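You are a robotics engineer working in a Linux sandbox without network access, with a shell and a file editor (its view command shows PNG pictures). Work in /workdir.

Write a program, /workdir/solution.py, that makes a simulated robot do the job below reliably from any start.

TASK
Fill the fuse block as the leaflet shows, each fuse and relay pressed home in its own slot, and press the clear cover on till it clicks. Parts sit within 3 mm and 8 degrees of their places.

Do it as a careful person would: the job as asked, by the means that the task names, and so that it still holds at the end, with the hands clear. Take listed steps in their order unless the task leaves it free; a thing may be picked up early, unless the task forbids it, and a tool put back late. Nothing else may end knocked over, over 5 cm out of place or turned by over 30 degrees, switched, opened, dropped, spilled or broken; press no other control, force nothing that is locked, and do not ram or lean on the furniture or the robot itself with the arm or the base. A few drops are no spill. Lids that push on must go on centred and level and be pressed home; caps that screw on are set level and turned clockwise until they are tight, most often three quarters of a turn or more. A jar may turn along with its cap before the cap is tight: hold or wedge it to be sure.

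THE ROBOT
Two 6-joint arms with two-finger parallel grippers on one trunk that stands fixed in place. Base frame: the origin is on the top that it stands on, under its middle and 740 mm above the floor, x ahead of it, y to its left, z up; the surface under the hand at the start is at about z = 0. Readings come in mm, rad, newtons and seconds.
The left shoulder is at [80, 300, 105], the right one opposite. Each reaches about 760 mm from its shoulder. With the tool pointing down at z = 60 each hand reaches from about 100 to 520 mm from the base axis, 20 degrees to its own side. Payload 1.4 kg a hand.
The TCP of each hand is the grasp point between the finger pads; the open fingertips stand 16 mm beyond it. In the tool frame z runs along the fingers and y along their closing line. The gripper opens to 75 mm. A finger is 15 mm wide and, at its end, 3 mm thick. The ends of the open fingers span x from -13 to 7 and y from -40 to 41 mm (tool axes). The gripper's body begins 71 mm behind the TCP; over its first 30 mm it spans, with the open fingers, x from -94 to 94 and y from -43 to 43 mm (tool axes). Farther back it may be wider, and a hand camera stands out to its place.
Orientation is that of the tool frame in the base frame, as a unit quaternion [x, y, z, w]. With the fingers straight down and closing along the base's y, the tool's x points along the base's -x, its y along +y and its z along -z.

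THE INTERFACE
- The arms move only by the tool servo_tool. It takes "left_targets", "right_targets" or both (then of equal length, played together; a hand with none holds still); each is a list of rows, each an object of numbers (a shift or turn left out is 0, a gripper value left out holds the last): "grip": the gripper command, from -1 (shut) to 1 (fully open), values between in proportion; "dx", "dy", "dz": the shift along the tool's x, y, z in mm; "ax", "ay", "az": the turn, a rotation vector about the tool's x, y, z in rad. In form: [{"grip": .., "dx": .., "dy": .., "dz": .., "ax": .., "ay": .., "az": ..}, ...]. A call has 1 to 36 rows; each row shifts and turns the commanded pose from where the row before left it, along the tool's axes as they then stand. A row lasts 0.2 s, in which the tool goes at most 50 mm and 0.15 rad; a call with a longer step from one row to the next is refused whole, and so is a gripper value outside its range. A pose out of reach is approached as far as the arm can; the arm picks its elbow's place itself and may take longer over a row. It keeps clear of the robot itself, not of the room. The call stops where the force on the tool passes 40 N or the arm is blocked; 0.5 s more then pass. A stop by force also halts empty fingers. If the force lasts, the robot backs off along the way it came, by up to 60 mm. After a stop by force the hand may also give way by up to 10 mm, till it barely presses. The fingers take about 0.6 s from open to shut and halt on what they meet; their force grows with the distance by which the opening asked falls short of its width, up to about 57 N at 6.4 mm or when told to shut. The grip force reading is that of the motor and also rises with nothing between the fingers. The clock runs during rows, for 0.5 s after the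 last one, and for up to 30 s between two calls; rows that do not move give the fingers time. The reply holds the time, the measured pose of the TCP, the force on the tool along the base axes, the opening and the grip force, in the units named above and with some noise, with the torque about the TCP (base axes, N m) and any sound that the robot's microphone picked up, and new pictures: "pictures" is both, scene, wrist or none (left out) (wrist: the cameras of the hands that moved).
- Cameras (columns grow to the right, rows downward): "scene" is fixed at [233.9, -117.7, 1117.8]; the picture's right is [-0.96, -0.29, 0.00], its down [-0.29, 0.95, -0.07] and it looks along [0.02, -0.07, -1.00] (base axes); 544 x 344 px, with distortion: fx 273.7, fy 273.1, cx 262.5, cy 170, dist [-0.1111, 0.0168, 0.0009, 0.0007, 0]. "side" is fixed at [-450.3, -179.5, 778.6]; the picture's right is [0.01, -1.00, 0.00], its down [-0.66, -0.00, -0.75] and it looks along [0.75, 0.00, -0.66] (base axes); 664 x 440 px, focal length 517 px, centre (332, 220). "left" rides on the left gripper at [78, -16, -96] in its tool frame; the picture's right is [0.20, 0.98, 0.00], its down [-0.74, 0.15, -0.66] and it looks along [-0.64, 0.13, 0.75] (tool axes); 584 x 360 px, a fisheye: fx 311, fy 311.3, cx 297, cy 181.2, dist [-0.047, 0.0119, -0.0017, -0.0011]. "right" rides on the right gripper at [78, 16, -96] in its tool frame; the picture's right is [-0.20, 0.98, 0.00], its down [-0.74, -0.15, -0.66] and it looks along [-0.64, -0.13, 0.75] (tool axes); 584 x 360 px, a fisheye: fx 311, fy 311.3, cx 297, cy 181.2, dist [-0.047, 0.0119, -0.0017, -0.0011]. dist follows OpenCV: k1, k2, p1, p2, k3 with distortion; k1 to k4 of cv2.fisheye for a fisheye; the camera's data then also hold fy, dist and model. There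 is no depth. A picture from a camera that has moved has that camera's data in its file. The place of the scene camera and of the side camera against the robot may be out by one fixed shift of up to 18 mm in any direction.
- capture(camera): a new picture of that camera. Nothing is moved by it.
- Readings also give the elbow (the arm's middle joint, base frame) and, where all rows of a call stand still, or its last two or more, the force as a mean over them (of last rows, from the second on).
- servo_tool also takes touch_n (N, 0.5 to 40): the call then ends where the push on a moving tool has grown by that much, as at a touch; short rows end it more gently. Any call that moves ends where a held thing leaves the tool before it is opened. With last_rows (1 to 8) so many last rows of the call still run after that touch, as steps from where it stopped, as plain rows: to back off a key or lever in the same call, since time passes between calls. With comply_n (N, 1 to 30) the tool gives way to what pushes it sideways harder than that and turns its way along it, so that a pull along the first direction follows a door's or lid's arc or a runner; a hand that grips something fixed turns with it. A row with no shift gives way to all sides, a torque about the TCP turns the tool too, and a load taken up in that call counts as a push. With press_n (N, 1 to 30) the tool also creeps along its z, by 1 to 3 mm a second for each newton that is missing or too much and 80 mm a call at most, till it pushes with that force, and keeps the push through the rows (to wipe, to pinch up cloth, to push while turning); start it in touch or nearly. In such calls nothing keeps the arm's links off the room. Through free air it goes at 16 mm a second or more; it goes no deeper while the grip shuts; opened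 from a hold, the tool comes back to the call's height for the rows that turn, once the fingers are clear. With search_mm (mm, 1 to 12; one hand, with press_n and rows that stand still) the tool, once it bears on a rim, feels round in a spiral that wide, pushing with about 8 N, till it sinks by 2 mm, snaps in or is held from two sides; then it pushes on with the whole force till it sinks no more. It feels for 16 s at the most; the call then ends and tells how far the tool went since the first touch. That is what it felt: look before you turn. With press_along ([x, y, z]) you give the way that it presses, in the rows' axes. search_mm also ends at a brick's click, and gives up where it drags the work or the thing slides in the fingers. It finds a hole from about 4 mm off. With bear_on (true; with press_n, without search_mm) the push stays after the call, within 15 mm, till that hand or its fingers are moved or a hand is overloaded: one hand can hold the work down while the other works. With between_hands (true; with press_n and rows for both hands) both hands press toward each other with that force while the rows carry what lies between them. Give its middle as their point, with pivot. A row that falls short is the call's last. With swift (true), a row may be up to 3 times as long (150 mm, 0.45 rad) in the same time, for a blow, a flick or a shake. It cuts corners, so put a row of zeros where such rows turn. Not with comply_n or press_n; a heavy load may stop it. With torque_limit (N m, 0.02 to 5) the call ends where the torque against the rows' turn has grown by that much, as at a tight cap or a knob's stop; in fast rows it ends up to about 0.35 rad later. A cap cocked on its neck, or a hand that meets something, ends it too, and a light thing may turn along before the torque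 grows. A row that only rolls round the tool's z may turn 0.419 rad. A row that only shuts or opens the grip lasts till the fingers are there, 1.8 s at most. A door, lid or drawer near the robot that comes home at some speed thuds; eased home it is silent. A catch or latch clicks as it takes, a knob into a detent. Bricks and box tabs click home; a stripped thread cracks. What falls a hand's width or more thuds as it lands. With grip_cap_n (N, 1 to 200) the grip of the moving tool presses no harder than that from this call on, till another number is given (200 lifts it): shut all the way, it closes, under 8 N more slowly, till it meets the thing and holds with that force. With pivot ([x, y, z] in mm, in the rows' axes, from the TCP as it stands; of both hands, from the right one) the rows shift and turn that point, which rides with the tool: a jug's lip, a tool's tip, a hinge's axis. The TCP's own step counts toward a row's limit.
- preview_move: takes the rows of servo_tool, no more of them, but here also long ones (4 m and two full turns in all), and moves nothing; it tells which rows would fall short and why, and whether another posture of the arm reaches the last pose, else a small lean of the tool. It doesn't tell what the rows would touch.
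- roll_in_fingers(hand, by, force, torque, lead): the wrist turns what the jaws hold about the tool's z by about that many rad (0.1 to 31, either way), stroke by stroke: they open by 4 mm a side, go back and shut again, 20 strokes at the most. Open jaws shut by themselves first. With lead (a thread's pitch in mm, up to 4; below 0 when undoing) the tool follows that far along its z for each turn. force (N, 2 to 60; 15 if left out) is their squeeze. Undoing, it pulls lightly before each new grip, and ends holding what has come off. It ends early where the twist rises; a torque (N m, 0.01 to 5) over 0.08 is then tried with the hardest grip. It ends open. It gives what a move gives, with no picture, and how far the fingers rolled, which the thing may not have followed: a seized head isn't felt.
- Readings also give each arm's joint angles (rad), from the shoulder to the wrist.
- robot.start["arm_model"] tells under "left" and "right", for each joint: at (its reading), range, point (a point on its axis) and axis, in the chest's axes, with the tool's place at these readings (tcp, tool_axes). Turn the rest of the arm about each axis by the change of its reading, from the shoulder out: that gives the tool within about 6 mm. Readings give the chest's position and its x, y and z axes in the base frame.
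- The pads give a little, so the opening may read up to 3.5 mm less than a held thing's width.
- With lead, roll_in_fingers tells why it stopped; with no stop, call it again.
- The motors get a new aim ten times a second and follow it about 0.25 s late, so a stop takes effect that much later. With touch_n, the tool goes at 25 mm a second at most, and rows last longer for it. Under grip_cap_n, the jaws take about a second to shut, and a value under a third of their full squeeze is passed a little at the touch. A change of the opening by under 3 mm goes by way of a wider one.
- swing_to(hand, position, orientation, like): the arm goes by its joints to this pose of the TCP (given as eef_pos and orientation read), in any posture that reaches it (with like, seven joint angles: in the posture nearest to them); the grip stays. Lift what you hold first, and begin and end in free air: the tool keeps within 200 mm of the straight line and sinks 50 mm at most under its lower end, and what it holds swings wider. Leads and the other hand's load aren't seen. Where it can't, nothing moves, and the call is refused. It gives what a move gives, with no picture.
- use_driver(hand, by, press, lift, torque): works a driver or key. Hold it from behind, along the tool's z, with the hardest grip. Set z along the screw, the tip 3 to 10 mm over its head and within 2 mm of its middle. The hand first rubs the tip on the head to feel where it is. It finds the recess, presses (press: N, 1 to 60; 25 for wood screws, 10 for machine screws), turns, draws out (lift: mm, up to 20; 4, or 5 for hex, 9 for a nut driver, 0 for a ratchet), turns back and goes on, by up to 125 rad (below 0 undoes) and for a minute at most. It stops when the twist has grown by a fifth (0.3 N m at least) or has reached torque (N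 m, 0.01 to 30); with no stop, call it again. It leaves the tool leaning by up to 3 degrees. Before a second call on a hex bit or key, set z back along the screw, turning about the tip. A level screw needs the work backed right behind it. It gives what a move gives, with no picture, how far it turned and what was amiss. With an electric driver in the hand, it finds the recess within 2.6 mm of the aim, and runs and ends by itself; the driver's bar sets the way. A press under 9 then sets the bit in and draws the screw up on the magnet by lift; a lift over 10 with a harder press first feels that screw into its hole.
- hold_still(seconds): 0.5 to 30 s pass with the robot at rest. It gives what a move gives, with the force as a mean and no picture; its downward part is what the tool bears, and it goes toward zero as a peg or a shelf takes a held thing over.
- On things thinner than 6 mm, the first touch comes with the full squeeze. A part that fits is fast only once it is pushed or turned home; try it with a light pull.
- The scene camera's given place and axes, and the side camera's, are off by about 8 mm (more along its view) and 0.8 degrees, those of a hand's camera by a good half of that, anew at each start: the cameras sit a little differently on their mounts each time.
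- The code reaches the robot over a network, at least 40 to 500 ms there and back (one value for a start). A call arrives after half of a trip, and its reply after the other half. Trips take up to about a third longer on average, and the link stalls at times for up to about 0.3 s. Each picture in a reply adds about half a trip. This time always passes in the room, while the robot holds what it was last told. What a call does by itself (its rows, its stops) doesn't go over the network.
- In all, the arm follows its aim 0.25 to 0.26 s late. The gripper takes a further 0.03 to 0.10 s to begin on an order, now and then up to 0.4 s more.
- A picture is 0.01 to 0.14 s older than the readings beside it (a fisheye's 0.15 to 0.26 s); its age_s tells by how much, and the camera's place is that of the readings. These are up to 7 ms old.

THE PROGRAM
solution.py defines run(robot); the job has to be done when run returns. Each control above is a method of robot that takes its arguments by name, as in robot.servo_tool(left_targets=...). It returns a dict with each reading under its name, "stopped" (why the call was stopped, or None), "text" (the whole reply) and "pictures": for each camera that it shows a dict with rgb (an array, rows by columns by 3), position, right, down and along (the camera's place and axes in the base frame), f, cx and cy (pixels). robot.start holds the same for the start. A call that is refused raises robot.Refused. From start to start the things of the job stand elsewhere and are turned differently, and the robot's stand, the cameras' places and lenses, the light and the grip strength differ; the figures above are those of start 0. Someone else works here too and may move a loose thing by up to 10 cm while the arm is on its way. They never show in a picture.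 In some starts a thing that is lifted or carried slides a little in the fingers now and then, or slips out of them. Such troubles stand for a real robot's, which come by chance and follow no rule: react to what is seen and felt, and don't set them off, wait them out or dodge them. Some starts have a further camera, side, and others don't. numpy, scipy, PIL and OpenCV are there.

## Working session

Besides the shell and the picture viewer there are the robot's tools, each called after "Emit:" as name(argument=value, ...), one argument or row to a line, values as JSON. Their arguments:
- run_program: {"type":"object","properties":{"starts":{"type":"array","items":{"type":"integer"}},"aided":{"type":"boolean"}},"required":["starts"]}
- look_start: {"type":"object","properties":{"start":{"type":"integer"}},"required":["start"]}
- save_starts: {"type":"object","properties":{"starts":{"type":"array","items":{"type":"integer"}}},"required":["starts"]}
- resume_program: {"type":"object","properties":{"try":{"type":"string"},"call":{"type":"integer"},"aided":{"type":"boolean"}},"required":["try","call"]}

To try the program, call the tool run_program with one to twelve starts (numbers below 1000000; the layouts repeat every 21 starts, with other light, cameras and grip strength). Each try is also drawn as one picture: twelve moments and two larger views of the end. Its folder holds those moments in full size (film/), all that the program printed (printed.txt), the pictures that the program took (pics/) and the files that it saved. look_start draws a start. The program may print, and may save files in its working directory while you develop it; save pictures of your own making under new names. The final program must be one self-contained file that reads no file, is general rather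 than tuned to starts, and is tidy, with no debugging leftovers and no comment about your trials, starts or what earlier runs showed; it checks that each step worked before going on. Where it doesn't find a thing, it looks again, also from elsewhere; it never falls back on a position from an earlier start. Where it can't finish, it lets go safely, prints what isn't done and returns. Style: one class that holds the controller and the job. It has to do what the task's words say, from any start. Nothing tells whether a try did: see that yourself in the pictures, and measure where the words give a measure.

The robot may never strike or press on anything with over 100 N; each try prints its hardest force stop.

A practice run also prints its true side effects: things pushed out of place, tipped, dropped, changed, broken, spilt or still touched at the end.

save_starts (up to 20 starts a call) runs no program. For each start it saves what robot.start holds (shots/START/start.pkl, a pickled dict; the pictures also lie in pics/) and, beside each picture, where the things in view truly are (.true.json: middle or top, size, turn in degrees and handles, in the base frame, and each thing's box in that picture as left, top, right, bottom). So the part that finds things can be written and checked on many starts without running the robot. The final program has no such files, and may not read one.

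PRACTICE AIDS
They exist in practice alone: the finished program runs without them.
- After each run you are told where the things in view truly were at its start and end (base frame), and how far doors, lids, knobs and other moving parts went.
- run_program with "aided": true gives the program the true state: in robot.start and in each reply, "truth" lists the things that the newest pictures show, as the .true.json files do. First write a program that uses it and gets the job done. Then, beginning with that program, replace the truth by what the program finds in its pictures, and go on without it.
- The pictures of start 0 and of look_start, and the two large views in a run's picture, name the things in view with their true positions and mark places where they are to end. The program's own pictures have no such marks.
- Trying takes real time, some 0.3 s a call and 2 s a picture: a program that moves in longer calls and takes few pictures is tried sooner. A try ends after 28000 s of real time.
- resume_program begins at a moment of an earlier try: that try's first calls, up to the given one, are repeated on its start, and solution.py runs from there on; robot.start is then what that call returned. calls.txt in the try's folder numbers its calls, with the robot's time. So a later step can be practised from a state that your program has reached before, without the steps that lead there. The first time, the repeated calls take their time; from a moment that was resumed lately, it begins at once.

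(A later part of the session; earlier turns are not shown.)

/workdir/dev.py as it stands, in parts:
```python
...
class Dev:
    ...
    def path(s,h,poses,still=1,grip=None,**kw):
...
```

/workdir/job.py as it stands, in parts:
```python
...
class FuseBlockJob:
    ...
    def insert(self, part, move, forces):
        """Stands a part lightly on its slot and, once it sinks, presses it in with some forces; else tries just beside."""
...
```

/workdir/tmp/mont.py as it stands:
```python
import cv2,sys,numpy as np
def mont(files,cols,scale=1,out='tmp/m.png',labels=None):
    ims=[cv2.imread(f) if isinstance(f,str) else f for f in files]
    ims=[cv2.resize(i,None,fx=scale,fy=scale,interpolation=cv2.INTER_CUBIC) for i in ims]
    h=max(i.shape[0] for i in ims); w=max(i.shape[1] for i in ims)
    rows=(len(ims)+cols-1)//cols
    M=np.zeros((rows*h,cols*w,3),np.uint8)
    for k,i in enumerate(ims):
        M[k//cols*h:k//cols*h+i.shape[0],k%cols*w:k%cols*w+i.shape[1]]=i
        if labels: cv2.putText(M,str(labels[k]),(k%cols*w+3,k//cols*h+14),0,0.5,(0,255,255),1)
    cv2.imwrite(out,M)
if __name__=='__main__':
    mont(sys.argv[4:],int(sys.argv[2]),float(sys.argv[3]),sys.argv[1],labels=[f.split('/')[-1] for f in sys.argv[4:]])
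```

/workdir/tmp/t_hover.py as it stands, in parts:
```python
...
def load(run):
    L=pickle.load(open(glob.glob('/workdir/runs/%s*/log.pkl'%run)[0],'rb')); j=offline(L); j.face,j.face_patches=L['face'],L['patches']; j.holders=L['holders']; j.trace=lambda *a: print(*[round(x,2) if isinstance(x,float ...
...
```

```bash
cd /workdir; cat runs/045_start52/out.txt | cut -c1-260 | head -40; cat runs/045_start52/calls.txt | cut -c1-400; cat src/b_motion*
```

```text
start 03:22:31
      ! 3 12  ["left hand out of reach, approached as far as the arm can: row 21 (row 21: the arm can't take that pose from this posture; short by 9.0 mm and 0.035 rad)"] w 0.00
END 12 3 cpu 4 03:22:52
1 4.3 s servo_tool
2 6.3 s servo_tool
3 11.8 s servo_tool
class FuseBlockJob:
    """The controller of both arms, and the job that they do."""

    def __init__(self, robot):
        self.robot = robot
        self.reply = robot.start
        self.random = np.random.default_rng(0)
        self.arms = [self.make_arm(name, sign) for name, sign in (("right", 1), ("left", -1))]
        self.worker = self.helper = self.busy = None
        self.block = self.leaflet = self.cover = None
        self.holders, self.parts, self.latched, self.shyness = [], [], False, 0
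        self.slots = [Record(kind=kind, colour=colour, place=pose((x, y, 0)), part=None, tries=0) for kind, colour, x, y in PLAN]
        self.slots.append(Record(kind="cover", colour="black", place=pose((LEDGE_Z + LID[2] - FACE_Z) * Z), part=None, tries=0))
        self.face, self.face_patches = self.draw_face()

    # ---- The arms' state ----

    def make_arm(self, name, sign):
        model = self.reply["arm_model"][name]
        base = np.array([*np.round(model["point"][0][:2], -1), round(self.reply["chest position"][2])])
        arm = Record(name=name, sign=sign, base=base, stand=pose(base), offsets=np.zeros(6), mount_error=np.zeros(6),
                     stand_error=np.zeros(5), lag=USUAL_LAG.copy(), opening=FULL_OPENING, load=np.zeros((0, 3)),
                     sightings=[], calibrated=False, adrift=False, parked=np.array([-sign * 1.95, -0.4, 1.7, 1.3, 0, 0]))
        arm.command, arm.joints = self.read_joints(arm), self.read_joints(arm)
        arm.mount = inverse(self.nominal(arm, arm.command)) @ self.make_view(self.reply["pictures"][name]).pose
        return arm

    def read_joints(self, arm):
        """The joint readings, with both arms counted alike and sharpened by the finer reading of the TCP."""
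        read = self.reply[arm.name + "_joint angles"]
        joints = np.array([arm.sign * read[0], read[1], read[3], read[4],
                           arm.sign * (read[5] - np.pi / 2), arm.sign * read[6]])
        lever = slopes(lambda values: self.nominal(arm, values)[:3, 3], joints)
        missing = self.reply[arm.name + "_eef_pos"] - self.nominal(arm, joints)[:3, 3]
        return joints + lever.T @ np.linalg.solve(lever @ lever.T + 1e4 * np.eye(3), missing)

    def take_reply(self, arm, reply, path=()):
        """Notes where the joints are now; the first one trails its motor on the side that it came from."""
        self.reply = reply
        for sound in re.findall(r"\w+", " ".join(re.findall(r"heard:(.*)", reply["text"]))):
            self.latched = LATCH_SOUNDS.get(sound, self.latched)
        read, swing = self.read_joints(arm), arm.joints[0]
        for angle in [joints[0] for joints in path if abs(joints[0] - read[0]) > 0.015] + [read[0]]:
            swing = np.clip(swing, angle - BACKLASH, angle + BACKLASH)
        arm.joints = np.r_[swing, read[1:]]

    @staticmethod
    def nominal(arm, joints):
        """The pose of the tool as the robot itself reckons it."""
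        return chain(pose(arm.base), joints)[-1]

    @staticmethod
    def frames(arm, joints):
        return chain(arm.stand, joints + arm.offsets + sag(joints))

    def tool(self, arm, joints=None):
        """The true pose of the tool."""
        return self.frames(arm, arm.joints if joints is None else joints)[-1]

    def camera(self, arm, joints=None):
        return self.tool(arm, joints) @ arm.mount @ nudge(arm.mount_error)

    @staticmethod
    def joints_for(arm, tool, spare=0.04):
        """The joint readings at which the tool truly has a pose, or None if it is out of reach."""
        joints = solve_joints(arm.stand, tool)
        if joints is None:
            return None
        joints = joints - arm.offsets
        joints = joints - sag(joints)
        inside = (joints > LOWER + spare).all() and (joints < UPPER - spare).all() and joints[2] > 0.33 + 8 * min(spare, 0.04)
        return joints if inside else None

    def posture(self, arm, tool):
        joints = self.joints_for(arm, tool, 0.0)
        if joints is None:
            raise Setback("a pose is out of reach")
        return joints

    def width(self, arm):
        return self.reply[arm.name + "_width"]

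    # ---- Keeping clear ----

    @staticmethod
    def hand_points(arm, opening):
        """Points on the outside of the gripper and its camera, in the tool frame."""
        finger = FINGER + opening / 2 * Y
        body = [(x, y, z) for x in np.linspace(-92, 8, 5) for y in np.linspace(-43, 43, 7) for z in (-68, -95)]
        stalk = np.linspace((-10, 0, -105), arm.mount[:3, 3], 5)
        housing = apply(arm.mount, corners((-13, -13, -22), (13, 13, 3)))
        return np.vstack([finger, finger * (1, -1, 1), body, stalk, housing])

    @staticmethod
    def link_balls(frames):
        """Balls that hold the arm's links, from the elbow to the gripper's motor: middles and radii."""
        forearm = apply(frames[2], np.linspace((-60, 0, 0), (-60, 0, 245), 6))
        wrist = np.vstack([frames[3][:3, 3], apply(frames[3], [(-45, 0, 74), (0, 0, 74)]),
                           apply(frames[5], [(0, 0, 30), (0, 0, 60)])])
        return np.vstack([forearm, wrist]), np.r_[np.full(6, 42), 42, 38, 38, 32, 32]

    def gaps(self, arm, joints, solids, hand):
        """How far each point of the arm stays from the solids and from the rest of the robot."""
        frames = self.frames(arm, joints)
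        balls, radii = self.link_balls(frames)
        points = np.vstack([apply(frames[-1], hand), balls])
        radii = np.r_[np.zeros(len(hand)), radii]
        gaps = np.minimum(distance_to_rod(points, 0 * Z, 1200 * Z) - 40, distance_to_rod(points, 0 * Z, 60 * Z) - 52)
        for other in self.arms:
            foot = other.base * (1, 1, 0)
            post = np.minimum(distance_to_rod(points, foot, other.base) - 58,
                              distance_to_rod(points, foot + (0, -73, 35), foot + (0, 73, 35)) - 42)
            if other is arm:
                post = np.minimum(post, distance_to_rod(points, frames[1][:3, 3], frames[2][:3, 3]) - 38)
                post[len(hand):len(hand) + 7] = np.inf
            else:
                theirs = self.frames(other, other.command if arm is self.busy else other.parked)
                spine = [frame[:3, 3] for frame in theirs[1:4]] + [apply(theirs[-1], (0, 0, -50))]
                for start, end, radius in zip(spine, spine[1:], (50, 80, 115)):
                    post = np.minimum(post, distance_to_rod(points, start, end) - radius)
            gaps = np.minimum(gaps, post)
        return np.minimum(gaps - self.shyness, distance_to_solids(points, solids)) - radii

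    def room(self, arm, joints, solids, hand):
        return self.gaps(arm, joints, solids, hand).min()

    def furniture(self):
        """The solids that the arm passes over on its way, taken tall enough for any part on them."""
        solids = [solid(pose(), (-2000, -2000, -100), (2000, 2000, 40 if self.cover else 60))]
        solids.append(solid(self.block, (-100, -65, -FACE_Z), (100, 65, 30)))
        if self.cover and not self.cover.carried:
            solids.append(solid(self.cover.frame, (-105, -70, -LID[2]), (105, 70, 20)))
        return solids + self.backdrop()

    def backdrop(self):
        """The solids of the leaflet and of the wall behind it."""
        board = self.leaflet @ pose(axes=turn(-X * LEAN))
        return [solid(board, (-220, -2, -10), (220, 175, 305)),
                solid(self.block, (-2000, BENCH_HIGH[1], -100), (2000, 900, 2000))]

    # ---- Moving ----

    def rows(self, arm, path):
        """The steps of the tool that lead along a path of joint readings."""
        frames = [self.nominal(arm, joints) for joints in [arm.command] + list(path)]
        return [dict(zip(("dx", "dy", "dz", "ax", "ay", "az"), map(float, difference(a, b))))
                for a, b in zip(frames, frames[1:])]

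    def allowed(self, arm, path):
        """As much of a short path as the robot will follow, which keeps clear of itself."""
        if min(self.room(arm, joints, [], self.hand_points(arm, self.width(arm))) for joints in path) > 30:
            return path
        reply = self.robot.preview_move(**{arm.name + "_targets": self.rows(arm, path[:36])})
        short = re.search(r"fall short: row (\d+)", reply["text"])
        return path[:int(short[1]) - 1] if short else path

    def send(self, arm, path, still=0, **options):
        """Plays joint readings as rows of the tool, in as many calls as it takes; False if it was stopped."""
        rows = self.rows(arm, path) + [{"dx": 0.0} for _ in range(still)]
        rows[0]["grip"] = 2 * arm.opening / FULL_OPENING - 1
        pictures = options.pop("pictures", "none")
        for first in range(0, len(rows), 36):
            last = first + 36 >= len(rows)
            reply = self.robot.servo_tool(**{arm.name + "_targets": rows[first:first + 36]},
                                          pictures=pictures if last else "none", **options)
            self.take_reply(arm, reply, path[first:first + 36])
            if reply["stopped"]:
                arm.command, arm.adrift = arm.joints, True
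                return False
            short = re.search(r"out of reach.*?row (\d+)", reply["text"])
            if short and len(path):
                # The robot keeps clear of itself by more than was thought, and has dropped the remaining rows.
                row = min(first + int(short[1]), len(path))
                arm.command, arm.adrift = np.mean([arm.command, *path][row - 1:row + 1], 0), True
                self.shyness = min(self.shyness + 6, 24)
                return False
        if len(path):
            arm.command = path[-1]
        return True

    def in_steps(self, arm, start, goal, stride=30.0, twist=0.13):
        """The joint readings on the straight way between two postures, a row apart."""
        count = 1
        while True:
            path = np.linspace(start, goal, count + 1)
            frames = [self.nominal(arm, joints) for joints in path]
            steps = np.array([difference(a, b) for a, b in zip(frames, frames[1:])])
            excess = max(np.linalg.norm(steps[:, :3], axis=1).max() / stride,
                         np.linalg.norm(steps[:, 3:], axis=1).max() / twist)
            if excess <= 1:
                return list(path[1:])
            count = int(count * excess) + 1

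    def way_out(self, arm, joints, solids, hand, margin):
        """Postures that lead away from all that is near, until the arm is a margin clear; None if it is hemmed in."""
        def crowding(values):
            return np.log(np.exp(-self.gaps(arm, values, solids, hand) / 6).sum(keepdims=True))

        stops = [joints]
        while self.room(arm, stops[-1], solids, hand) < margin:
            if len(stops) > 20:
                return None
            step = -0.05 * unit(slopes(crowding, stops[-1], 0.01)[0] * (1, 1, 1, 1, 0.5, 0.5))
            stops.append(np.clip(stops[-1] + step, LOWER + 0.02, UPPER - 0.02))
        return stops

    def route(self, arm, goal, margin):
        """Postures that lead to the goal in free air, or None: straight, over a rise, or along random trees."""
        solids = self.furniture()
        hand = np.vstack([self.hand_points(arm, max(arm.opening, self.width(arm))), arm.load])
        first, last = (self.way_out(arm, joints, solids, hand, margin + 4) for joints in (arm.command, goal))
        if first is None or last is None:
            return None

        def free(start, end):
            between = self.random.permutation(np.linspace(start, end, 2 + int(np.abs(end - start).max() / 0.04)))
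            return all(self.room(arm, joints, solids, hand) >= margin for joints in between)

        def raised(joints):
            return np.clip(joints + (0, -0.14, 0, 0.04, 0, 0), LOWER + 0.05, UPPER - 0.05)

        start, end = first.pop(), last.pop()
        for stops in ([start, end], [start, raised((start + end) / 2), end], [start, raised(start), raised(end), end]):
            if all(free(a, b) for a, b in zip(stops, stops[1:])):
                return first + stops + last[::-1]
        trees = ([[start]], [[end]])
        for attempt in range(600):
            tree, other = trees[attempt % 2], trees[1 - attempt % 2]
            aim = self.random.uniform((-2.4, -1.0, 0.6, 0.2, -0.9, -1.9), (2.4, 0.8, 2.5, 1.5, 0.9, 1.9))
            branch = min(tree, key=lambda stops: np.linalg.norm((stops[-1] - aim)[:5]))
            new = branch[-1] + unit(aim - branch[-1]) * self.random.uniform(0.15, 0.7)
            if not (LOWER < new).all() or not (new < UPPER).all() or not free(branch[-1], new):
                continue
            tree.append(branch + [new])
            meeting = min(other, key=lambda stops: np.linalg.norm((stops[-1] - new)[:5]))
            if free(new, meeting[-1]):
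                stops = (tree[-1] + meeting[::-1])[::1 - 2 * (attempt % 2)]
                first.append(stops.pop(0))
                while stops:
                    stops = stops[next((i for i in range(len(stops) - 1, 0, -1) if free(first[-1], stops[i])), 0):]
                    first.append(stops.pop(0))
                return first + last[::-1]
        return None

    def restate_command(self, arm):
        """Sets the commanded pose anew, since a stop leaves it unknown by some millimetres."""
        tool = self.nominal(arm, arm.command)
        try:
            self.take_reply(arm, self.robot.swing_to(
                hand=arm.name, position=tool[:3, 3].tolist(), orientation=Rotation.from_matrix(tool[:3, :3]).as_quat().tolist(),
                like=[float(angle) for angle in self.reply[arm.name + "_joint angles"]]))
            arm.adrift = False
        except self.robot.Refused:
            pass

    def travel(self, arm, goal, **options):
        """Takes the arm through free air to a posture."""
        if arm.adrift:
            self.restate_command(arm)
        stops = self.route(arm, goal, 35) or self.route(arm, goal, 20) or self.route(arm, goal, 8)
        if stops is None:
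            raise Setback("there is no clear way")
        path = [joints for a, b in zip(stops, stops[1:]) for joints in self.in_steps(arm, a, b)]
        if not self.send(arm, path, **options):
            raise Setback("the arm was stopped on its way")

    def glide(self, arm, goal, stride=15.0, lag=False, **options):
        """Takes the tool in a straight line to a pose, aiming off by its lag if asked; False if it was stopped."""
        start = self.tool(arm, arm.command)
        step = difference(start, self.tool(arm, self.posture(arm, goal) + arm.lag) if lag else goal)
        count = int(max(np.linalg.norm(step[:3]) / stride, np.linalg.norm(step[3:]) / 0.1)) + 1
        return self.send(arm, [self.posture(arm, start @ nudge(step * (i + 1) / count)) for i in range(count)], **options)

    def move_by(self, arm, shift, stride=4.0, **options):
        """Shifts the commanded pose in a straight line; False if the arm was stopped."""
        return self.glide(arm, shifted(self.tool(arm, arm.command), shift), stride, **options)

    def rise(self, arm, height):
        """Takes the tool straight up, by as much of a height as is within reach."""
        tool = self.tool(arm, arm.command)
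        for share in (1, 0.7, 0.4):
            if self.joints_for(arm, shifted(tool, share * height * Z), 0) is not None:
                self.move_by(arm, share * height * Z, 10)
                return

    def set_opening(self, arm, opening, **options):
        arm.opening = float(np.clip(opening, 0, FULL_OPENING))
        self.send(arm, [], still=2, **options)

    def shut(self, arm):
        """Shuts a hand in one go, which leaves a standing fuse no time to topple."""
        arm.opening = 0.0
        self.take_reply(arm, self.robot.servo_tool(**{arm.name + "_targets": [{"grip": -1.0}] * 2}))

    def settle(self, arm, goal, tolerance, tries=3):
        """Brings the tool to a pose by the same short way down, again and again, aiming off by what it missed."""
        target, near, above = (self.posture(arm, shifted(goal, height * Z)) for height in (0, 7, 14))
        for attempt in range(tries):
            path = self.in_steps(arm, arm.command, near + arm.lag, 15) if attempt else []
            path += self.in_steps(arm, (path or [arm.command])[-1], above + SIDEWAYS + arm.lag, 15)
            path += list(np.array([(above + SIDEWAYS + near) / 2, near, (near + target) / 2, target]) + arm.lag)
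            if not self.send(arm, path, still=1):
                raise Setback("the arm was stopped on its way")
            miss = apply(self.tool(arm), TIP) - apply(goal, TIP)
            self.trace('miss', miss)
            if np.linalg.norm(miss * (1, 1, 0.5)) < tolerance * (1 + 0.3 * attempt):
                return
            arm.lag = np.clip(arm.lag + (0.8 if attempt == 0 else 0.5) * (target - arm.joints), -0.04, 0.04)
        if np.linalg.norm(miss) > 7:
            arm.lag, arm.adrift = USUAL_LAG.copy(), True
            raise Setback("the hand does not get to its place")
```

View /workdir/runs/045_start52/film.png

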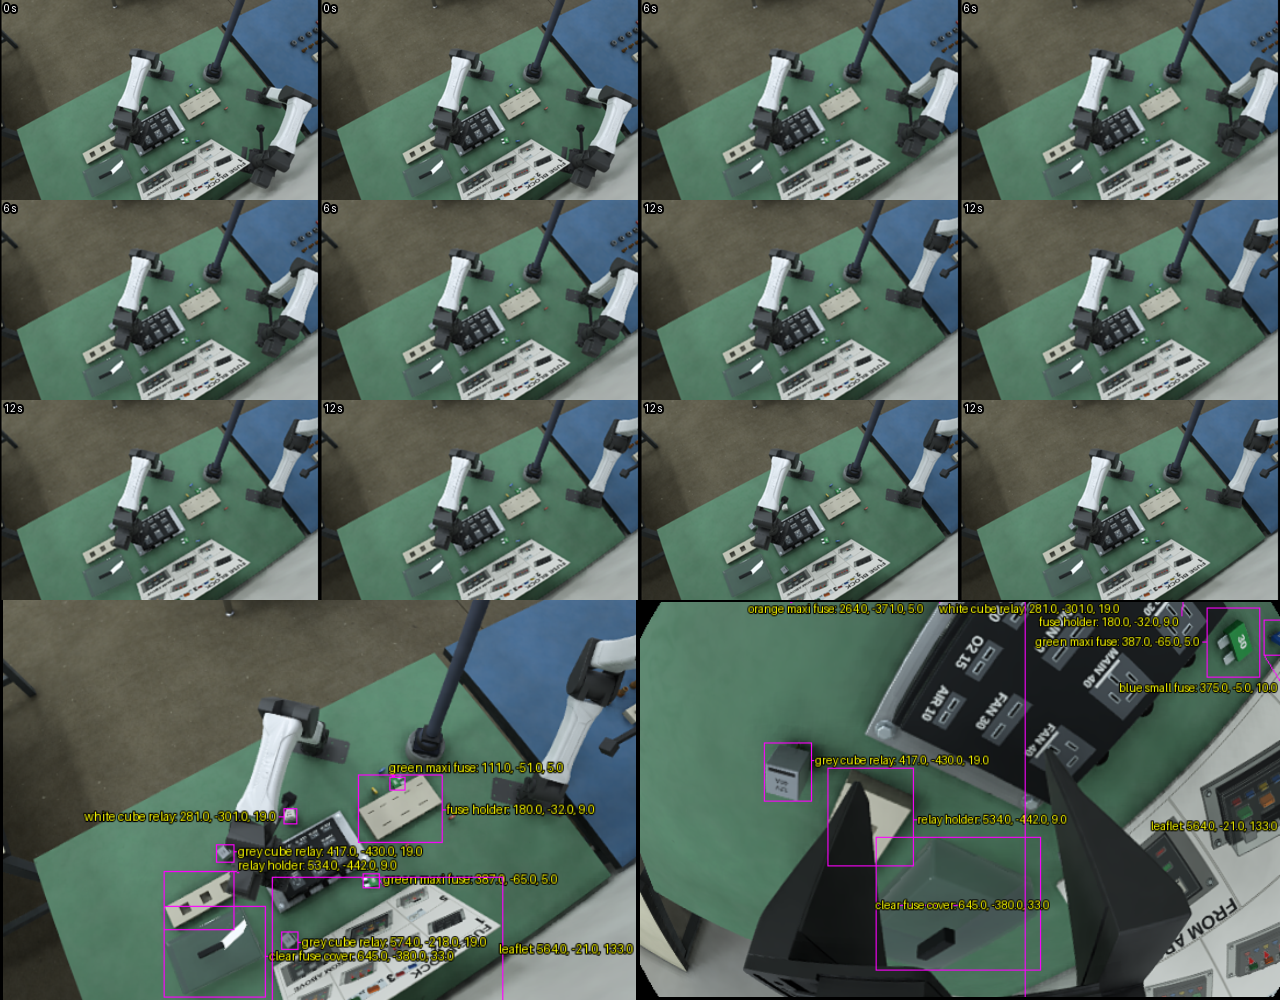

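```bash
cd /workdir; cat src/y_job*; python3 - <<'E'
import re
print(open('runs/045_start52/printed.txt').read()[:1500])
E
ls runs/045_start52; ls runs/045_start52/pics
```

```text
    # ---- The job ----

    def draw_in(self, arm):
        """Shuts a hand and draws it straight in toward its shoulder, out of any nook that it starts in."""
        self.set_opening(arm, 0)
        outward = (self.tool(arm, arm.command)[:3, 3] - arm.base) * (1, 1, 0)
        self.move_by(arm, -unit(outward) * np.clip(np.linalg.norm(outward) - 210, 0, 120), 20)

    def use(self, arm):
        """Gives the table to one arm, with the other one parked; an arm is calibrated when it is first used."""
        if arm is not self.busy:
            self.travel(self.busy, self.busy.parked)
            self.busy = arm
        if not arm.calibrated:
            self.calibrate(arm)

    def get_bearings(self):
        """Finds the block and the leaflet, and calibrates the arm that is nearer to the block."""
        view = self.make_view(self.reply["pictures"]["scene"])
        _, self.block = self.search_block(view, np.array([300.0, 0]), 480, np.arange(0, 360, 5) * DEG)
        self.balance(view, self.block)
        self.leaflet = self.find_leaflet([view], self.block @ pose((0, 270, -FACE_Z)),
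                                         [((500, 340), 8, range(-24, 25, 2)), ((24, 24), 4, range(-2, 3))])
        behind = inverse(self.block) @ self.leaflet
        self.worker, self.helper = sorted(self.arms, key=lambda arm: np.linalg.norm(self.block[:3, 3] - arm.base))
        self.busy = self.helper
        self.draw_in(self.helper)
        self.use(self.worker)
        self.leaflet = self.block @ behind
        self.learn_labels(self.worker.sightings)
        for view in self.worker.sightings:
            view.pose = self.camera(self.worker, view.joints)
            self.mask_gripper(view)

    def choose_part(self, slot, last):
        """The loose part that is best for a slot; with none known, or one in doubt, the arms look over the table in turn."""
        for arm in (self.worker, self.helper, self.worker, None):
            parts = [part for part in self.parts + [self.cover] if part and part.kind == slot.kind and not part.home]
            best = min((part for part in parts if part.colour == slot.colour), default=None,
                       key=lambda part: (part.failures // 3, not part.sure, part is not last, -round(part.frame[2, 2])))
            if arm is None or best and (best.sure or best.failures % 3 < 2):
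                return best
            for part in parts:
                part.sure = False
            self.use(arm)
            self.survey([])

    def loose_near(self, place, reach, part):
        """The loose parts within reach of a place, apart from one, the nearest first."""
        others = [other for other in self.parts + [self.cover] if other and other is not part and not other.home]
        gaps = [distance_to_solids(place[None], [solid(other.frame, *each) for each in other.shape.boxes])[0] for other in others]
        return [others[index] for index in np.argsort(gaps) if gaps[index] < reach]

    def choose_move(self, part, slot):
        """The part to move next and its move: one that lies on the slot, the one given, or a neighbour in its way."""
        on_slot = self.loose_near(apply(self.block, slot.place[:3, 3]), part.shape.size[0] / 2 + 3, part)
        for chosen in on_slot + [part] + self.loose_near(self.middle(part), 70, part):
            move = self.plan(chosen, slot if chosen is part else None)
            if move and not move.arm.calibrated:
                self.use(move.arm)
                return self.choose_move(part, slot)
            if move:
                return chosen, move
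        part.sure = False
        raise Setback("no hand can take it")

    def make_move(self, part, move, slot):
        """Takes a part and puts it down, or stands it in a slot; in its own slot it is pressed home."""
        self.use(move.arm)
        self.approach(part, move)
        part.sure = False
        self.take(part, move)
        if not move.target.slot:
            known = move.arm is self.worker and move.pick is move.grip and part.flat and part.colour in HUES
            self.put_down(part, move)
            part.sure = known and abs(part.frame[2, 1]) > 0.999
            return
        if move.target.slot is not slot:
            self.insert(part, move, ())
            return
        self.insert(part, move, PRESSES[1:])
        if not self.latched:
            self.press_from_above(part)
        if not self.latched:
            raise Setback("it does not click home")
        part.frame, part.home, part.sure = move.target.frame, True, True
        slot.part, self.shyness = part, 0

    def recover(self, part, move):
        """Frees the hand after a setback; what it still holds goes back to where it came from."""
        arm, part.sure, part.width = move.arm, False, self.width(move.arm)
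        self.use(arm)
        if self.tool(arm)[2, 3] < FACE_Z + 45:
            self.rise(arm, 40)
        if part.carried and part.width > 2.5:
            try:
                self.put_down(part, Record(arm=arm, target=Record(frame=move.source), release=move.opening))
            except Setback:
                pass
        if part.carried:
            frame = self.tool(arm) @ part.hold
            part.frame = shifted(frame, -self.height_above_support(part, frame) * Z)
            self.let_go(part, move)

    def work_on(self, slot, last):
        """Makes one move toward filling a slot; gives the part that it was made with."""
        part = move = None
        try:
            part = self.choose_part(slot, last)
            if part is None:
                slot.tries = MOST_TRIES
                raise Setback("it is nowhere to be seen")
            part, move = self.choose_move(part, slot)
            self.make_move(part, move, slot)
        except Setback as setback:
            print("%s %s: %s" % (slot.colour, slot.kind, setback))
            if part:
                part.failures += 1
            if move:
                self.recover(part, move)
        if part and not part.sure:
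            self.find_again(part)
        return part

    def check_slots(self):
        """Looks at the block from above; a part whose top does not show in its slot is lost."""
        slots = self.slots[:-1]
        tops = [apply(slot.part.frame, grid(slot.part.shape.size[:2] * 0.6, 1).reshape(-1, 3) + slot.part.shape.size[2] * Z)
                for slot in slots]
        view = self.look_at([self.block[:3, 3]], (190, 240), lambda trial: (
            self.shows(trial, np.array([top.mean(0) for top in tops])).min() * unit(trial.pose[:3, 3] - self.block[:3, 3])[2] ** 4))
        for slot, top in zip(slots, tops) if view else ():
            pixels = project(view, top)
            colours = sample(view.colours, pixels)
            shown = np.ptp(colours, axis=1) > 22 if slot.colour in HUES else colours.min(1) > 75
            self.trace('check', shown.mean(), sample(view.free, pixels).min())
            if sample(view.free, pixels).min() > 0.5 and shown.mean() < 0.15:
                self.parts = [part for part in self.parts if part is not slot.part]
                slot.part = None

    def fill_block(self):
        """Goes through the leaflet's steps in order; within a step, the slots nearest to the arm come first."""
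        last = None
        while True:
            empty = [slot for slot in self.slots if not slot.part]
            step = [slot for slot in empty if slot.kind == empty[0].kind and slot.tries < MOST_TRIES]
            if not step:
                return
            slot = min(step, key=lambda slot: (slot.tries // 6, self.distance_to_slot(slot)))
            slot.tries += 1
            try:
                last = self.work_on(slot, last)
                if slot.kind != "cover" and all(each.part for each in self.slots[:-1]):
                    self.check_slots()
            except Setback as setback:
                print(setback)

    def run(self):
        try:
            self.get_bearings()
            self.survey(list(self.worker.sightings))
            if len(self.parts) < len(PLAN):
                self.survey([])
            self.fill_block()
            self.travel(self.busy, self.busy.parked)
        except Setback as setback:
            print("Stopped:", setback)
        missing = ["%s %s" % (slot.colour, slot.kind) for slot in self.slots if not slot.part]
        print("Not done: " + ", ".join(missing) if missing else "All parts are home and the cover is on.")


def run(robot):
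    FuseBlockJob(robot).run()
Stopped: the arm was stopped on its way
Not done: red small, blue small, yellow small, blue small, red small, green maxi, orange maxi, green maxi, white relay, grey relay, grey relay, black cover

calls.txt
film
film.png
log.pkl
out.txt
pics
printed.txt
solution.py
000_left.json
000_left.png
000_right.json
000_right.png
000_scene.json
000_scene.png
000_side.json
000_side.png
```

```bash
cd /workdir; cat src/a_head*; cat dev3.py
```

```text
"""Fills the fuse block as its leaflet shows and presses the clear cover on.

Lengths are in mm and angles in rad; a pose is a 4 x 4 matrix in the base frame.
"""
import re
from itertools import product
from types import SimpleNamespace as Record

import cv2
import numpy as np
from scipy.optimize import least_squares
from scipy.spatial.transform import Rotation

DEG = np.pi / 180
X, Y, Z = np.eye(3)

# The arms: joint ranges and link lengths.
LOWER = np.array([-2.5, -1.535, 0.035, -1.535, -1.535, -2.059])
UPPER = np.array([2.5, 2.059, 3.054, 1.535, 1.535, 2.059])
LINKS = np.array([[0, 0, 0], [20, 0, 0], [0, 0, 264], [-60, 0, 245], [0, 0, 74], [0, 0, 0]], float)
AXES = (2, 1, 1, 1, 0, 2)
WRIST_TO_TCP = np.array([44, 0, 166.3])
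BACKLASH = 0.13 * DEG
SIDEWAYS = np.array([1.2, 0, 0, 0, 1.2, 1.2]) * DEG
STIFFNESS = np.array([80e3, 80e3, 80e3, 10e3, 10e3, 10e3])  # N mm per rad
USUAL_LAG = np.array([-0.4, -0.15, 0.35, -0.2, -0.3, -0.4]) * DEG

# The gripper, in the tool frame.
FULL_OPENING = 75.0
TIP = np.array([1.0, 0, 16])
FINGER_PROFILE = (  # z, x of the back edge, thickness; the front edge is straight
    (16, -4, 3), (10, -8, 4), (4, -13, 5), (-6, -22, 7), (-16, -32, 11), (-26, -43, 15), (-36, -54, 19),
    (-48, -75, 23), (-56, -98, 25), (-70, -98, 25))
FINGER_FRONT, FINGER_WIDTH = 6.5, 15

# The block, in a frame on the middle of its face: x along the rows, y toward the relays.
FACE_Z, LEDGE_Z, PLATE_Z = 44.0, 32.0, 10.0
FACE_SIZE, BODY_SIZE, PLATE_SIZE = (189, 118), (198, 128), (260, 148)
BENCH_LOW, BENCH_HIGH = np.array([-650, -370]), np.array([650, 400])  # a wall stands at its far edge
SEARCH_SIZE, BENCH_SIZE, CELL = (1080, 560), (1260, 720), 3
LEAFLET_SIZE, LEAN = (420, 297), 27 * DEG
PLAN = (  # the leaflet's steps in order: kind, colour and place of each part
    ("small", "red", -70, -41), ("small", "blue", -35, -41), ("small", "yellow", 0, -41),
    ("small", "blue", 35, -41), ("small", "red", 70, -41),
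    ("maxi", "green", -58, -10), ("maxi", "orange", 0, -10), ("maxi", "green", 58, -10),
    ("relay", "white", -58, 35), ("relay", "grey", 0, 35), ("relay", "grey", 58, 35))
SOCKETS = {  # printed pad, and its slots as x, y, width, depth
    "small": ((23.4, 9.6), ((-4.67, 0, 5.8, 1.4), (4.67, 0, 5.8, 1.4))),
    "maxi": ((33.2, 13.3), ((-8.2, 0, 8.5, 1.4), (8.2, 0, 8.5, 1.4))),
    "relay": ((32, 32), ((0, 8.5, 6.7, 1.4), (0, -8.35, 1.4, 6.7), (-8.4, 0, 1.4, 6.7), (8.4, 0, 1.4, 6.7)))}
MAP_SCALE, MAP_SIZE = 3, (220, 150)
MAT = np.array([81.0, 115, 93])

# The parts, in a frame under the middle of the body: x along the width, z toward the top.
# The cover's handle counts as its body.
BODIES = {"small": (19.1, 5.1, 12.4), "maxi": (29.2, 8.9, 21.6), "relay": (27.4, 27.4, 26.4), "cover": (58.6, 13.2, 17.4)}
BLADE_LENGTHS = {"small": 6.6, "maxi": 12.7, "relay": 11.3, "cover": 12}
LID = (197, 127, 48)
STRIPE = np.linspace((-9, -10.5, 26.7), (9, -10.5, 26.7), 10)
PRESSES = (12, 20, 28, 36)
LATCH_SOUNDS = {"snap": True, "click": True, "pop": False}
MOST_TRIES = 12
HOLDERS = ((200, 92, 18), (200, 56, 18))
HUES = {"red": 2, "orange": 23, "yellow": 46, "green": 136, "blue": 219}


def turn(vector):
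    """The rotation matrix of a rotation vector."""
    return cv2.Rodrigues(np.asarray(vector, float))[0]


def turn_vector(matrix):
    return Rotation.from_matrix(matrix[:3, :3]).as_rotvec()


def pose(place=(0, 0, 0), axes=None):
    result = np.eye(4)
    result[:3, 3] = place
    if axes is not None:
        result[:3, :3] = axes
    return result


def nudge(values):
    """The pose of a shift and a rotation vector."""
    return pose(values[:3], turn(values[3:6]))


def difference(a, b):
    """Shift and rotation vector that lead from pose a to pose b, in the axes of a."""
    step = inverse(a) @ b
    return np.r_[step[:3, 3], turn_vector(step)]


def inverse(frame):
    return pose(-frame[:3, 3] @ frame[:3, :3], frame[:3, :3].T)


def apply(frame, points):
    return np.asarray(points, float) @ frame[:3, :3].T + frame[:3, 3]


def shifted(frame, shift):
    return pose(frame[:3, 3] + shift, frame[:3, :3])


def turned(frame, axes, middle):
    """A frame turned in its own axes about one of its points."""
    return frame @ pose(middle - axes @ middle, axes)


def unit(vector):
    return vector / np.maximum(np.linalg.norm(vector, axis=-1, keepdims=True), 1e-9)


def heading(vector):
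    return np.arctan2(vector[1], vector[0])


def raising(up):
    """The least rotation that makes a direction point up."""
    return turn(unit(np.cross(up, Z)) * np.arccos(np.clip(unit(up)[2], -1, 1)))


def levelled(axes):
    """The nearest axes with which a box lies flat on a face."""
    up = axes[:, np.abs(axes[2]).argmax()]
    return raising(up * np.sign(up[2])) @ axes


def downward(yaw, pitch=0.0, roll=0.0):
    """Tool axes with the fingers down, the camera looking along yaw and the tips pitched that way."""
    return turn(Z * yaw) @ turn(-Y * pitch) @ turn(X * roll) @ np.diag([-1.0, 1, -1])


def chain(stand, joints):
    """The frames of the six joints and of the tool."""
    frames, place, axes = [], stand[:3, 3], stand[:3, :3]
    for link, axis, angle in zip(LINKS, AXES, joints):
        place = place + axes @ link
        axes = axes @ turn(np.eye(3)[axis] * angle)
        frames.append(pose(place, axes))
    return frames + [pose(place + axes @ WRIST_TO_TCP, axes)]


def sag(joints):
    """How far the joints give under the arm's own weight."""
    upper, fore, hand = np.cumsum(joints[1:4])
    wrist = np.sin(hand) * (0.83 + 0.52 * np.cos(joints[4]))
    elbow = wrist + 4.4 * np.sin(fore) - 1.4 * np.cos(fore)
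    shoulder = elbow + 7.8 * np.sin(upper)
    return DEG * np.array([0, 0.05 * shoulder, 0.1 * elbow, 0.35 * wrist, 0.31 * np.sin(joints[4]) * np.cos(hand), 0])


def solve_joints(stand, tool):
    """The joint angles that put the tool at a pose, or None where it is too far."""
    tool = inverse(stand) @ tool
    wrist = apply(tool, -WRIST_TO_TCP)
    swing = heading(wrist)
    local = turn(-Z * swing) @ tool[:3, :3]
    pitch = np.arctan2(local[0, 2], local[2, 2]) % (2 * np.pi)
    out = np.hypot(wrist[0], wrist[1]) - LINKS[1, 0] - LINKS[4, 2] * np.sin(pitch)
    up = wrist[2] - LINKS[4, 2] * np.cos(pitch)
    upper, fore = LINKS[2, 2], np.linalg.norm(LINKS[3])
    cosine = (out ** 2 + up ** 2 - upper ** 2 - fore ** 2) / (2 * upper * fore)
    if abs(cosine) > 1:
        return None
    bend = np.arccos(cosine)
    shoulder = np.arctan2(out, up) - np.arctan2(fore * np.sin(bend), upper + fore * cosine)
    elbow = bend + np.arctan2(-LINKS[3, 0], LINKS[3, 2])
    return np.array([swing, shoulder, elbow, pitch - shoulder - elbow,
                     -np.arcsin(np.clip(local[1, 2], -1, 1)), np.arctan2(local[1, 0], local[1, 1])])


def slopes(function, values, step=1e-4):
    """The Jacobian of a function, by differences."""
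    here = function(values)
    return np.stack([(function(values + step * e) - here) / step for e in np.eye(len(values))], -1)


def project(view, points, camera=None):
    """The pixels at which a view shows points."""
    camera = view.pose if camera is None else camera
    local = (np.asarray(points, float) - camera[:3, 3]) @ camera[:3, :3]
    x, y, z, k = local[..., 0], local[..., 1], local[..., 2], view.dist
    if view.fisheye:
        radius = np.hypot(x, y) + 1e-9
        angle = np.minimum(np.arctan2(radius, z), 1.5)
        square = angle * angle
        scale = angle * (1 + square * (k[0] + square * (k[1] + square * (k[2] + square * k[3])))) / radius
        a, b = x * scale, y * scale
    else:
        a, b = x / np.maximum(z, 1), y / np.maximum(z, 1)
        square = np.minimum(a * a + b * b, 2.5)
        scale = 1 + square * (k[0] + square * (k[1] + square * k[4]))
        a, b = (a * scale + 2 * k[2] * a * b + k[3] * (square + 2 * a * a),
                b * scale + 2 * k[3] * a * b + k[2] * (square + 2 * b * b))
    return np.stack([a, b], -1) * view.focal + view.centre


def rays(view, pixels):
    """The directions in which a view sees pixels."""
    flat = (np.asarray(pixels, float) - view.centre) / view.focal
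    bent = np.linalg.norm(flat, axis=-1) + 1e-9
    true, k = bent, view.dist
    for _ in range(10):
        square = true * true
        true = bent / (1 + square * (k[0] + square * (k[1] + square * (k[2] + square * k[3]) * view.fisheye)))
    angle = true if view.fisheye else np.arctan(true)
    local = np.concatenate([flat * (np.sin(angle) / bent)[..., None], np.cos(angle)[..., None]], -1)
    return local @ view.pose[:3, :3].T


def sample(image, pixels, outside=0.0):
    """An image's values at fractional pixels."""
    flat = np.asarray(pixels, np.float32).reshape(-1, 2)
    spots = np.resize(flat, (len(flat) // 256 + 1, 256, 2))
    values = cv2.remap(image, spots, None, cv2.INTER_LINEAR, borderValue=(outside,) * 4)
    return values.reshape((-1,) + image.shape[2:])[:len(flat)].reshape(np.shape(pixels)[:-1] + image.shape[2:])


def grid(size, scale):
    """The points of a level raster around the origin; rows run along y and columns along x."""
    x, y = ((np.arange(round(s * scale)) + 0.5) / scale - s / 2 for s in size)
    return np.stack(np.broadcast_arrays(x[None], y[:, None], 0.0), -1)


def best_match(image, template):
    """Score and fractional offset from the image's middle at which a template fits best."""
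    scores = np.nan_to_num(cv2.matchTemplate(image, template, cv2.TM_CCOEFF_NORMED))
    _, score, _, (column, row) = cv2.minMaxLoc(scores)
    offset = np.array([column, row]) - (np.array(scores.shape[::-1]) - 1) / 2
    for axis, (line, at) in enumerate(((scores[row], column), (scores[:, column], row))):
        if not 0 < at < len(line) - 1:
            return 0.0, offset
        offset[axis] += (line[at - 1] - line[at + 1]) / min(2 * (line[at - 1] - 2 * line[at] + line[at + 1]), -1e-9)
    return score, offset


def corners(low, high):
    return np.array(list(product(*zip(low, high))), float)


def box(size, foot=(0, 0, 0)):
    """The two corners of a box that stands on a point."""
    return np.array([(-0.5, -0.5, 0), (0.5, 0.5, 1)]) * size + foot


def solid(frame, low, high):
    """An obstacle: the box between two corners in a frame."""
    low, high = np.array(low, float), np.array(high, float)
    return inverse(frame @ pose((low + high) / 2)), (high - low) / 2


def distance_to_solids(points, solids):
    result = np.full(len(points), np.inf)
    for to_box, half in solids:
        beyond = np.abs(apply(to_box, points)) - half
        result = np.minimum(result, np.linalg.norm(np.maximum(beyond, 0), axis=1) + np.minimum(beyond.max(1), 0))
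    return result


def distance_to_rod(points, start, end):
    along = np.clip((points - start) @ (end - start) / ((end - start) @ (end - start)), 0, 1)
    return np.linalg.norm(points - start - along[:, None] * (end - start), axis=1)


def make_shape(boxes, spacing=1.5):
    """A thing made of boxes, the first being its body, with points along their edges."""
    boxes, edges = np.array(boxes, float), []
    for index, (low, high) in enumerate(boxes):
        for along, first, second in product(range(3), (0, 1), (0, 1)):
            length = high[along] - low[along] - 2.4
            for place in np.linspace(1.2, 1.2 + length, 2 + int(length / spacing)) if length > 0 else ():
                a, b = (along + 1) % 3, (along + 2) % 3
                point = low + np.eye(3)[along] * place
                point[a], point[b] = boxes[index, first, a], boxes[index, second, b]
                edges.append((point, np.eye(3)[along], np.eye(3)[a] * (2 * first - 1), np.eye(3)[b] * (2 * second - 1),
                              np.full(3, index)))
    points, ways, first, second, index = np.array(edges).transpose(1, 0, 2)
    keep = (index[:, 0] == 0) | (points[:, 2] != 0)
    return Record(boxes=boxes, points=points[keep], ways=ways[keep], faces=np.stack([first, second], 1)[keep],
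                  on_body=index[keep, 0] == 0, middle=boxes[0].mean(0), size=np.ptp(boxes[0], axis=0),
                  corners=np.vstack([corners(*box) for box in boxes]))


def part_shape(kind):
    if kind == "cover":
        return make_shape([box(BODIES[kind]), box(LID, (0, 0, -LID[2]))])
    length = BLADE_LENGTHS[kind]
    return make_shape([box(BODIES[kind])] + [box((wide - 0.6, deep - 0.6, length), (x, y, -length))
                                             for x, y, wide, deep in SOCKETS[kind][1]])


def hidden_by(boxes, points, eye):
    """Which points lie behind one of the boxes, seen from the eye."""
    way = eye - points
    way = np.where(np.abs(way) < 1e-6, 1e-6, way)[:, None]
    low, high = (boxes[:, 0] + 0.05 - points[:, None]) / way, (boxes[:, 1] - 0.05 - points[:, None]) / way
    return (np.maximum(np.minimum(low, high).max(-1), 0) < np.minimum(np.maximum(low, high).min(-1), 1)).any(-1)


def ramp(values, low, high):
    return np.clip((values - low) / (high - low), 0, 1)


def slant(frame):
    """How far a tool's fingers are from pointing straight down."""
    return np.arccos(np.clip(-frame[2, 2], -1, 1))


def box_orientations(step=10 * DEG):
    """Axes in which a box can lie, evenly spread: first those flat on a face, then all others."""
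    flat = [turn(Z * yaw) @ turn(axis * np.pi / 2) for axis in (0 * X, X, Y) for yaw in np.arange(0, np.pi, step / 2)]
    spread = Rotation.random(round(8 * np.pi ** 2 / step ** 3), random_state=0)
    return np.vstack([flat, spread[np.abs(spread.as_quat()).argmax(1) == 3].as_matrix()]), len(flat)


def finger_edges():
    """Points along the edges of one finger, with its pad at y = 0."""
    z, back, thickness = np.array(FINGER_PROFILE[::-1], float).T
    levels = np.r_[np.arange(16, -14, -3), np.arange(-14, -48, -4), -48, -50, -52, -54, -56, -70]
    backs, thick = np.minimum(np.interp(levels, z, back), -FINGER_WIDTH / 2), np.interp(levels, z, thickness)
    points = [np.c_[backs, share * thick, levels] for share in (0, 0.5, 1)]
    points += [np.c_[np.full(len(levels), FINGER_FRONT), share * thick, levels] for share in (0, 1)]
    return np.vstack(points + [TIP, TIP + thick[0] * Y])


FINGER = finger_edges()
FINGER_END = FINGER[FINGER[:, 2] > 3] * (1, 0, 1)
ORIENTATIONS, FLAT_COUNT = box_orientations()
SHAPES = {kind: part_shape(kind) for kind in BODIES}
BARE_BODIES = {kind: make_shape([box(size)]) for kind, size in BODIES.items()}
RIM = np.vstack([np.linspace((-0.3, 0.5, 0), (0.3, 0.5, 0), 4) @ turn(Z * quarter * np.pi / 2) for quarter in range(4)])
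PECKS = grid((7.5, 9.5), 2).reshape(-1, 3)
FLIPS = [np.eye(3), turn(X * np.pi)]
CUBE_TURNS = FLIPS + [turn(sign * axis * np.pi / 2) for axis in (X, Y) for sign in (1, -1)]


class Setback(Exception):
    """A step did not work."""


import sys; sys.path.insert(0,'/workdir')
from devutil import *
from mont import mont
import traceback
def short(x):
    if isinstance(x,(float,np.floating)): return '%.2f'%x
    return str(x)
class Dev(FuseBlockJob):
    """the job, with a log"""
    def begin(j):
        j.out=open('out.txt','w'); j.log=[]; j.ims=[]; j.labs=[]; j.cur=None
    def p(j,*a): print(*map(short,a),file=j.out,flush=True)
    def trace(j,*a): j.p('     ',*a)
    def note(j,part,what): j.p('      note',what,j.latched,j.tr(part))
    def tr(j,part):
        c=j.middle(part) if not part.carried else apply(j.tool(j.busy)@part.hold,part.shape.middle)
        T=[t for t in j.reply.get('truth',[]) if t['name'].startswith(part.colour) and part.kind.replace('relay','cube') in t['name'] or part.kind=='cover' and 'cover' in t['name']]
        if not T: return ''
        S=part.shape; f=part.frame if not part.carried else j.tool(j.busy)@part.hold; c=apply(f,(S.corners.min(0)+S.corners.max(0))/2)
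        t=min(T,key=lambda t: np.linalg.norm(c-t['centre'])); return 'T-me %s yaw %s tilt %s (me %.0f)'%((t['centre']-c).round(1),t['yaw'],t['tilt'],np.arccos(np.clip(f[2,2],-1,1))/DEG)
    def take_reply(j,arm,reply,path=()):
        super().take_reply(arm,reply,path)
        extra=[l for l in reply['text'].split('\n') if l and not l.startswith(('left_','right_','t:','chest','right joints','left joints','left ','right '))]
        extra=[l for l in extra if not l.startswith(('picture','truth','stops so far'))]+[l for l in reply['text'].split('\n') if l.startswith(('left ','right ')) and 'joints allow' not in l]
        if reply['stopped'] or extra: j.p('      !',j.robot.n,round(reply['t']),(reply['stopped'] or '')[:90],str(extra)[:200],'w',j.width(arm))
    def keep(j,what,part,view,frame,**kw):
        j.log.append(dict(what=what,kind=part.kind,colour=part.colour,frame=frame,view=slim(view),t=j.reply['t'],n=j.robot.n,truth=j.reply.get('truth'),block=j.block,**kw))
        j.ims.append(overlay(j,view,part.shape,frame,*({'cover':(180,0.6)}.get(part.kind,(72,1.5))))); j.labs.append('%d %s'%(j.robot.n,what))
    def confirm(j,part,view):
        f=part.frame; super().confirm(part,view); j.keep('hover',part,view,part.frame,thought=f,flat=part.flat); j.p('      ',j.tr(part))
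    def fit_held(j,part,view,doubt,ground=None):
        h0=part.hold; super().fit_held(part,view,doubt,ground); S=part.shape; f=j.tool(view.arm,view.joints)@part.hold
        j.p('      held',ground is not None,getattr(view,'patches',0),'moved',apply(part.hold,S.middle)-apply(h0,S.middle),turn_vector(part.hold[:3,:3]@h0[:3,:3].T)/DEG,np.array(j.agreement([view],S,f)),'w',j.width(view.arm),j.tr(part))
        j.keep('held',part,view,f,hold0=h0,hold=part.hold,ground=ground,tool=j.tool(view.arm,view.joints))
    def make_move(j,p,m,slot):
        j.p('MOVE n',j.robot.n,'t',round(j.reply['t']),p.colour,p.kind,'at',apply(inverse(j.block),j.middle(p)).round(),m.arm.name,'askew'*(m.pick is not m.grip),'xyz'[np.abs(m.axes[:,1]).argmax()],round(slant(p.frame@m.pick)/DEG),round(slant(m.target.frame@m.grip)/DEG),'open',m.opening,m.release,'HOME' if m.target.slot is slot else 'SLOT' if m.target.slot else 'to',apply(inverse(j.block),m.target.frame[:3,3]).round())
        super().make_move(p,m,slot)
        if p.home: j.p('   HOME',round(j.reply['t']))
    def push(j,arm,start,point,forces):
        r=super().push(arm,start,point,forces)
        if len(forces)==1 and forces[0][2]<-4: j.p('      press',-forces[0][2],r,j.latched,np.array(j.reply[arm.name+'_ft_force']))
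        return r
    def shut(j,arm):
        a=j.tool(arm); super().shut(arm); j.p('      closed',j.width(arm),(j.tool(arm)-a)[:3,3])
    def recover(j,p,m):
        j.p('RECOVER',j.robot.n,sys.exc_info()[1],'w',j.width(m.arm),p.carried); super().recover(p,m)
    def find_again(j,p):
        j.p('FIND AGAIN',j.robot.n,p.colour,p.kind); super().find_again(p); j.listing()
    def listing(j):
        j.p('   parts',' '.join('%s%s%s%s%s'%(p.kind[0],p.colour[0],apply(inverse(j.block),j.middle(p))[:2].round().astype(int).tolist(),'' if p.sure else '?','' if p.frame[2,2]>.99 else '/%d'%round(np.arccos(np.clip(p.frame[2,2],-1,1))/DEG)) for p in j.parts+[j.cover] if p and not p.home))
    def survey(j,views):
        j.p('SURVEY',j.robot.n,round(j.reply['t'])); super().survey(views); j.listing()
    def resolve(j,part,views):
        r=super().resolve(part,views); j.log.append(dict(what='resolve',kind=part.kind,colour=part.colour,frame=part.frame,views=[slim(v) for v in views],n=j.robot.n,sure=part.sure,truth=j.reply.get('truth'),block=j.block)); return r
    def work_on(j,slot,last):
        j.checkpoint(); return super().work_on(slot,last)
    def checkpoint(j):
        keep={k:vars(j).pop(k) for k in ('out','ims','labs','log')}; s=[a.sightings for a in j.arms]
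        for a in j.arms: a.sightings=[copy.copy(v) for v in a.sightings[:1]]
        try: dump(j,'state_%d.pkl'%j.robot.n)
        finally:
            vars(j).update(keep)
            for a,x in zip(j.arms,s): a.sightings=x
    def finish(j):
        arms=[copy.copy(x) for x in j.arms]
        for x in arms: x.sightings=[]
        pickle.dump(dict(log=j.log,arms=arms,block=j.block,leaflet=j.leaflet,face=j.face,patches=j.face_patches,parts=j.parts,cover=j.cover,holders=j.holders),open('log.pkl','wb'))
        for k in range(0,len(j.ims),35): mont(j.ims[k:k+35],7,1,'m%d.png'%(k//35),j.labs[k:k+35])
        j.p('END',round(j.reply['t']),j.robot.n,'cpu',round(time.process_time()),time.strftime('%H:%M:%S'))
def whole(robot):
    j=Dev(Spy(robot)); j.begin(); j.p('start',time.strftime('%H:%M:%S'))
    try: j.run()
    except Exception: j.p(traceback.format_exc()); print('crashed')
    j.finish()
def resumed(robot,state):
    j=restore(robot,state,Dev); j.begin(); j.reply=robot.start; j.shyness=getattr(j,'shyness',0)
    for p in j.parts+[j.cover]:
        if p: p.shape=SHAPES[p.kind]
    try: j.fill_block(); j.travel(j.busy,j.busy.parked)
    except Exception: j.p(traceback.format_exc()); print('crashed')
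    j.finish()
```

```bash
cd /workdir; python3 - <<'E'
import pickle, numpy as np, sys
sys.path.insert(0,'.')
np.set_printoptions(precision=3,suppress=True)
for s in (10,31):
    d=pickle.load(open('shots/%d/start.pkl'%s,'rb'))
    print(s, d['left_joint angles'], d['left_eef_pos'], np.array(d['arm_model']['left']['range']).T)
from devutil import *
L=pickle.load(open('runs/045_start52/log.pkl','rb'))
for a in L['arms']: print(a.name,a.command,a.joints)
E
grep -l "can't take that pose" runs/*/out.txt | head -20; grep -h "can't take that pose" runs/*/out.txt | cut -c1-230 | head -20
```

```text
10 [0.208, 0.436, 0.0, 1.306, 1.415, 1.566, 0.208] [387.4, 220.7, 122.5] [[-2.583 -1.536  0.     0.035 -1.536  0.035 -2.059]
 [ 3.019  2.059  0.     3.054  1.536  3.107  2.059]]
31 [0.208, 0.435, 0.0, 1.306, 1.415, 1.566, 0.208] [387.4, 221.0, 122.4] [[-2.583 -1.536  0.     0.035 -1.536  0.035 -2.059]
 [ 3.019  2.059  0.     3.054  1.536  3.107  2.059]]
right [ 0.01  0.45  1.29  1.45 -0.    0.01] [ 0.01  0.45  1.29  1.45 -0.    0.01]
left [ 0.09 -0.72  1.31  0.87 -0.2  -0.45] [-0.01 -0.73  1.32  0.87 -0.31 -0.43]
runs/045_start52/out.txt
      ! 3 12  ["left hand out of reach, approached as far as the arm can: row 21 (row 21: the arm can't take that pose from this posture; short by 9.0 mm and 0.035 rad)"] w 0.00
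```

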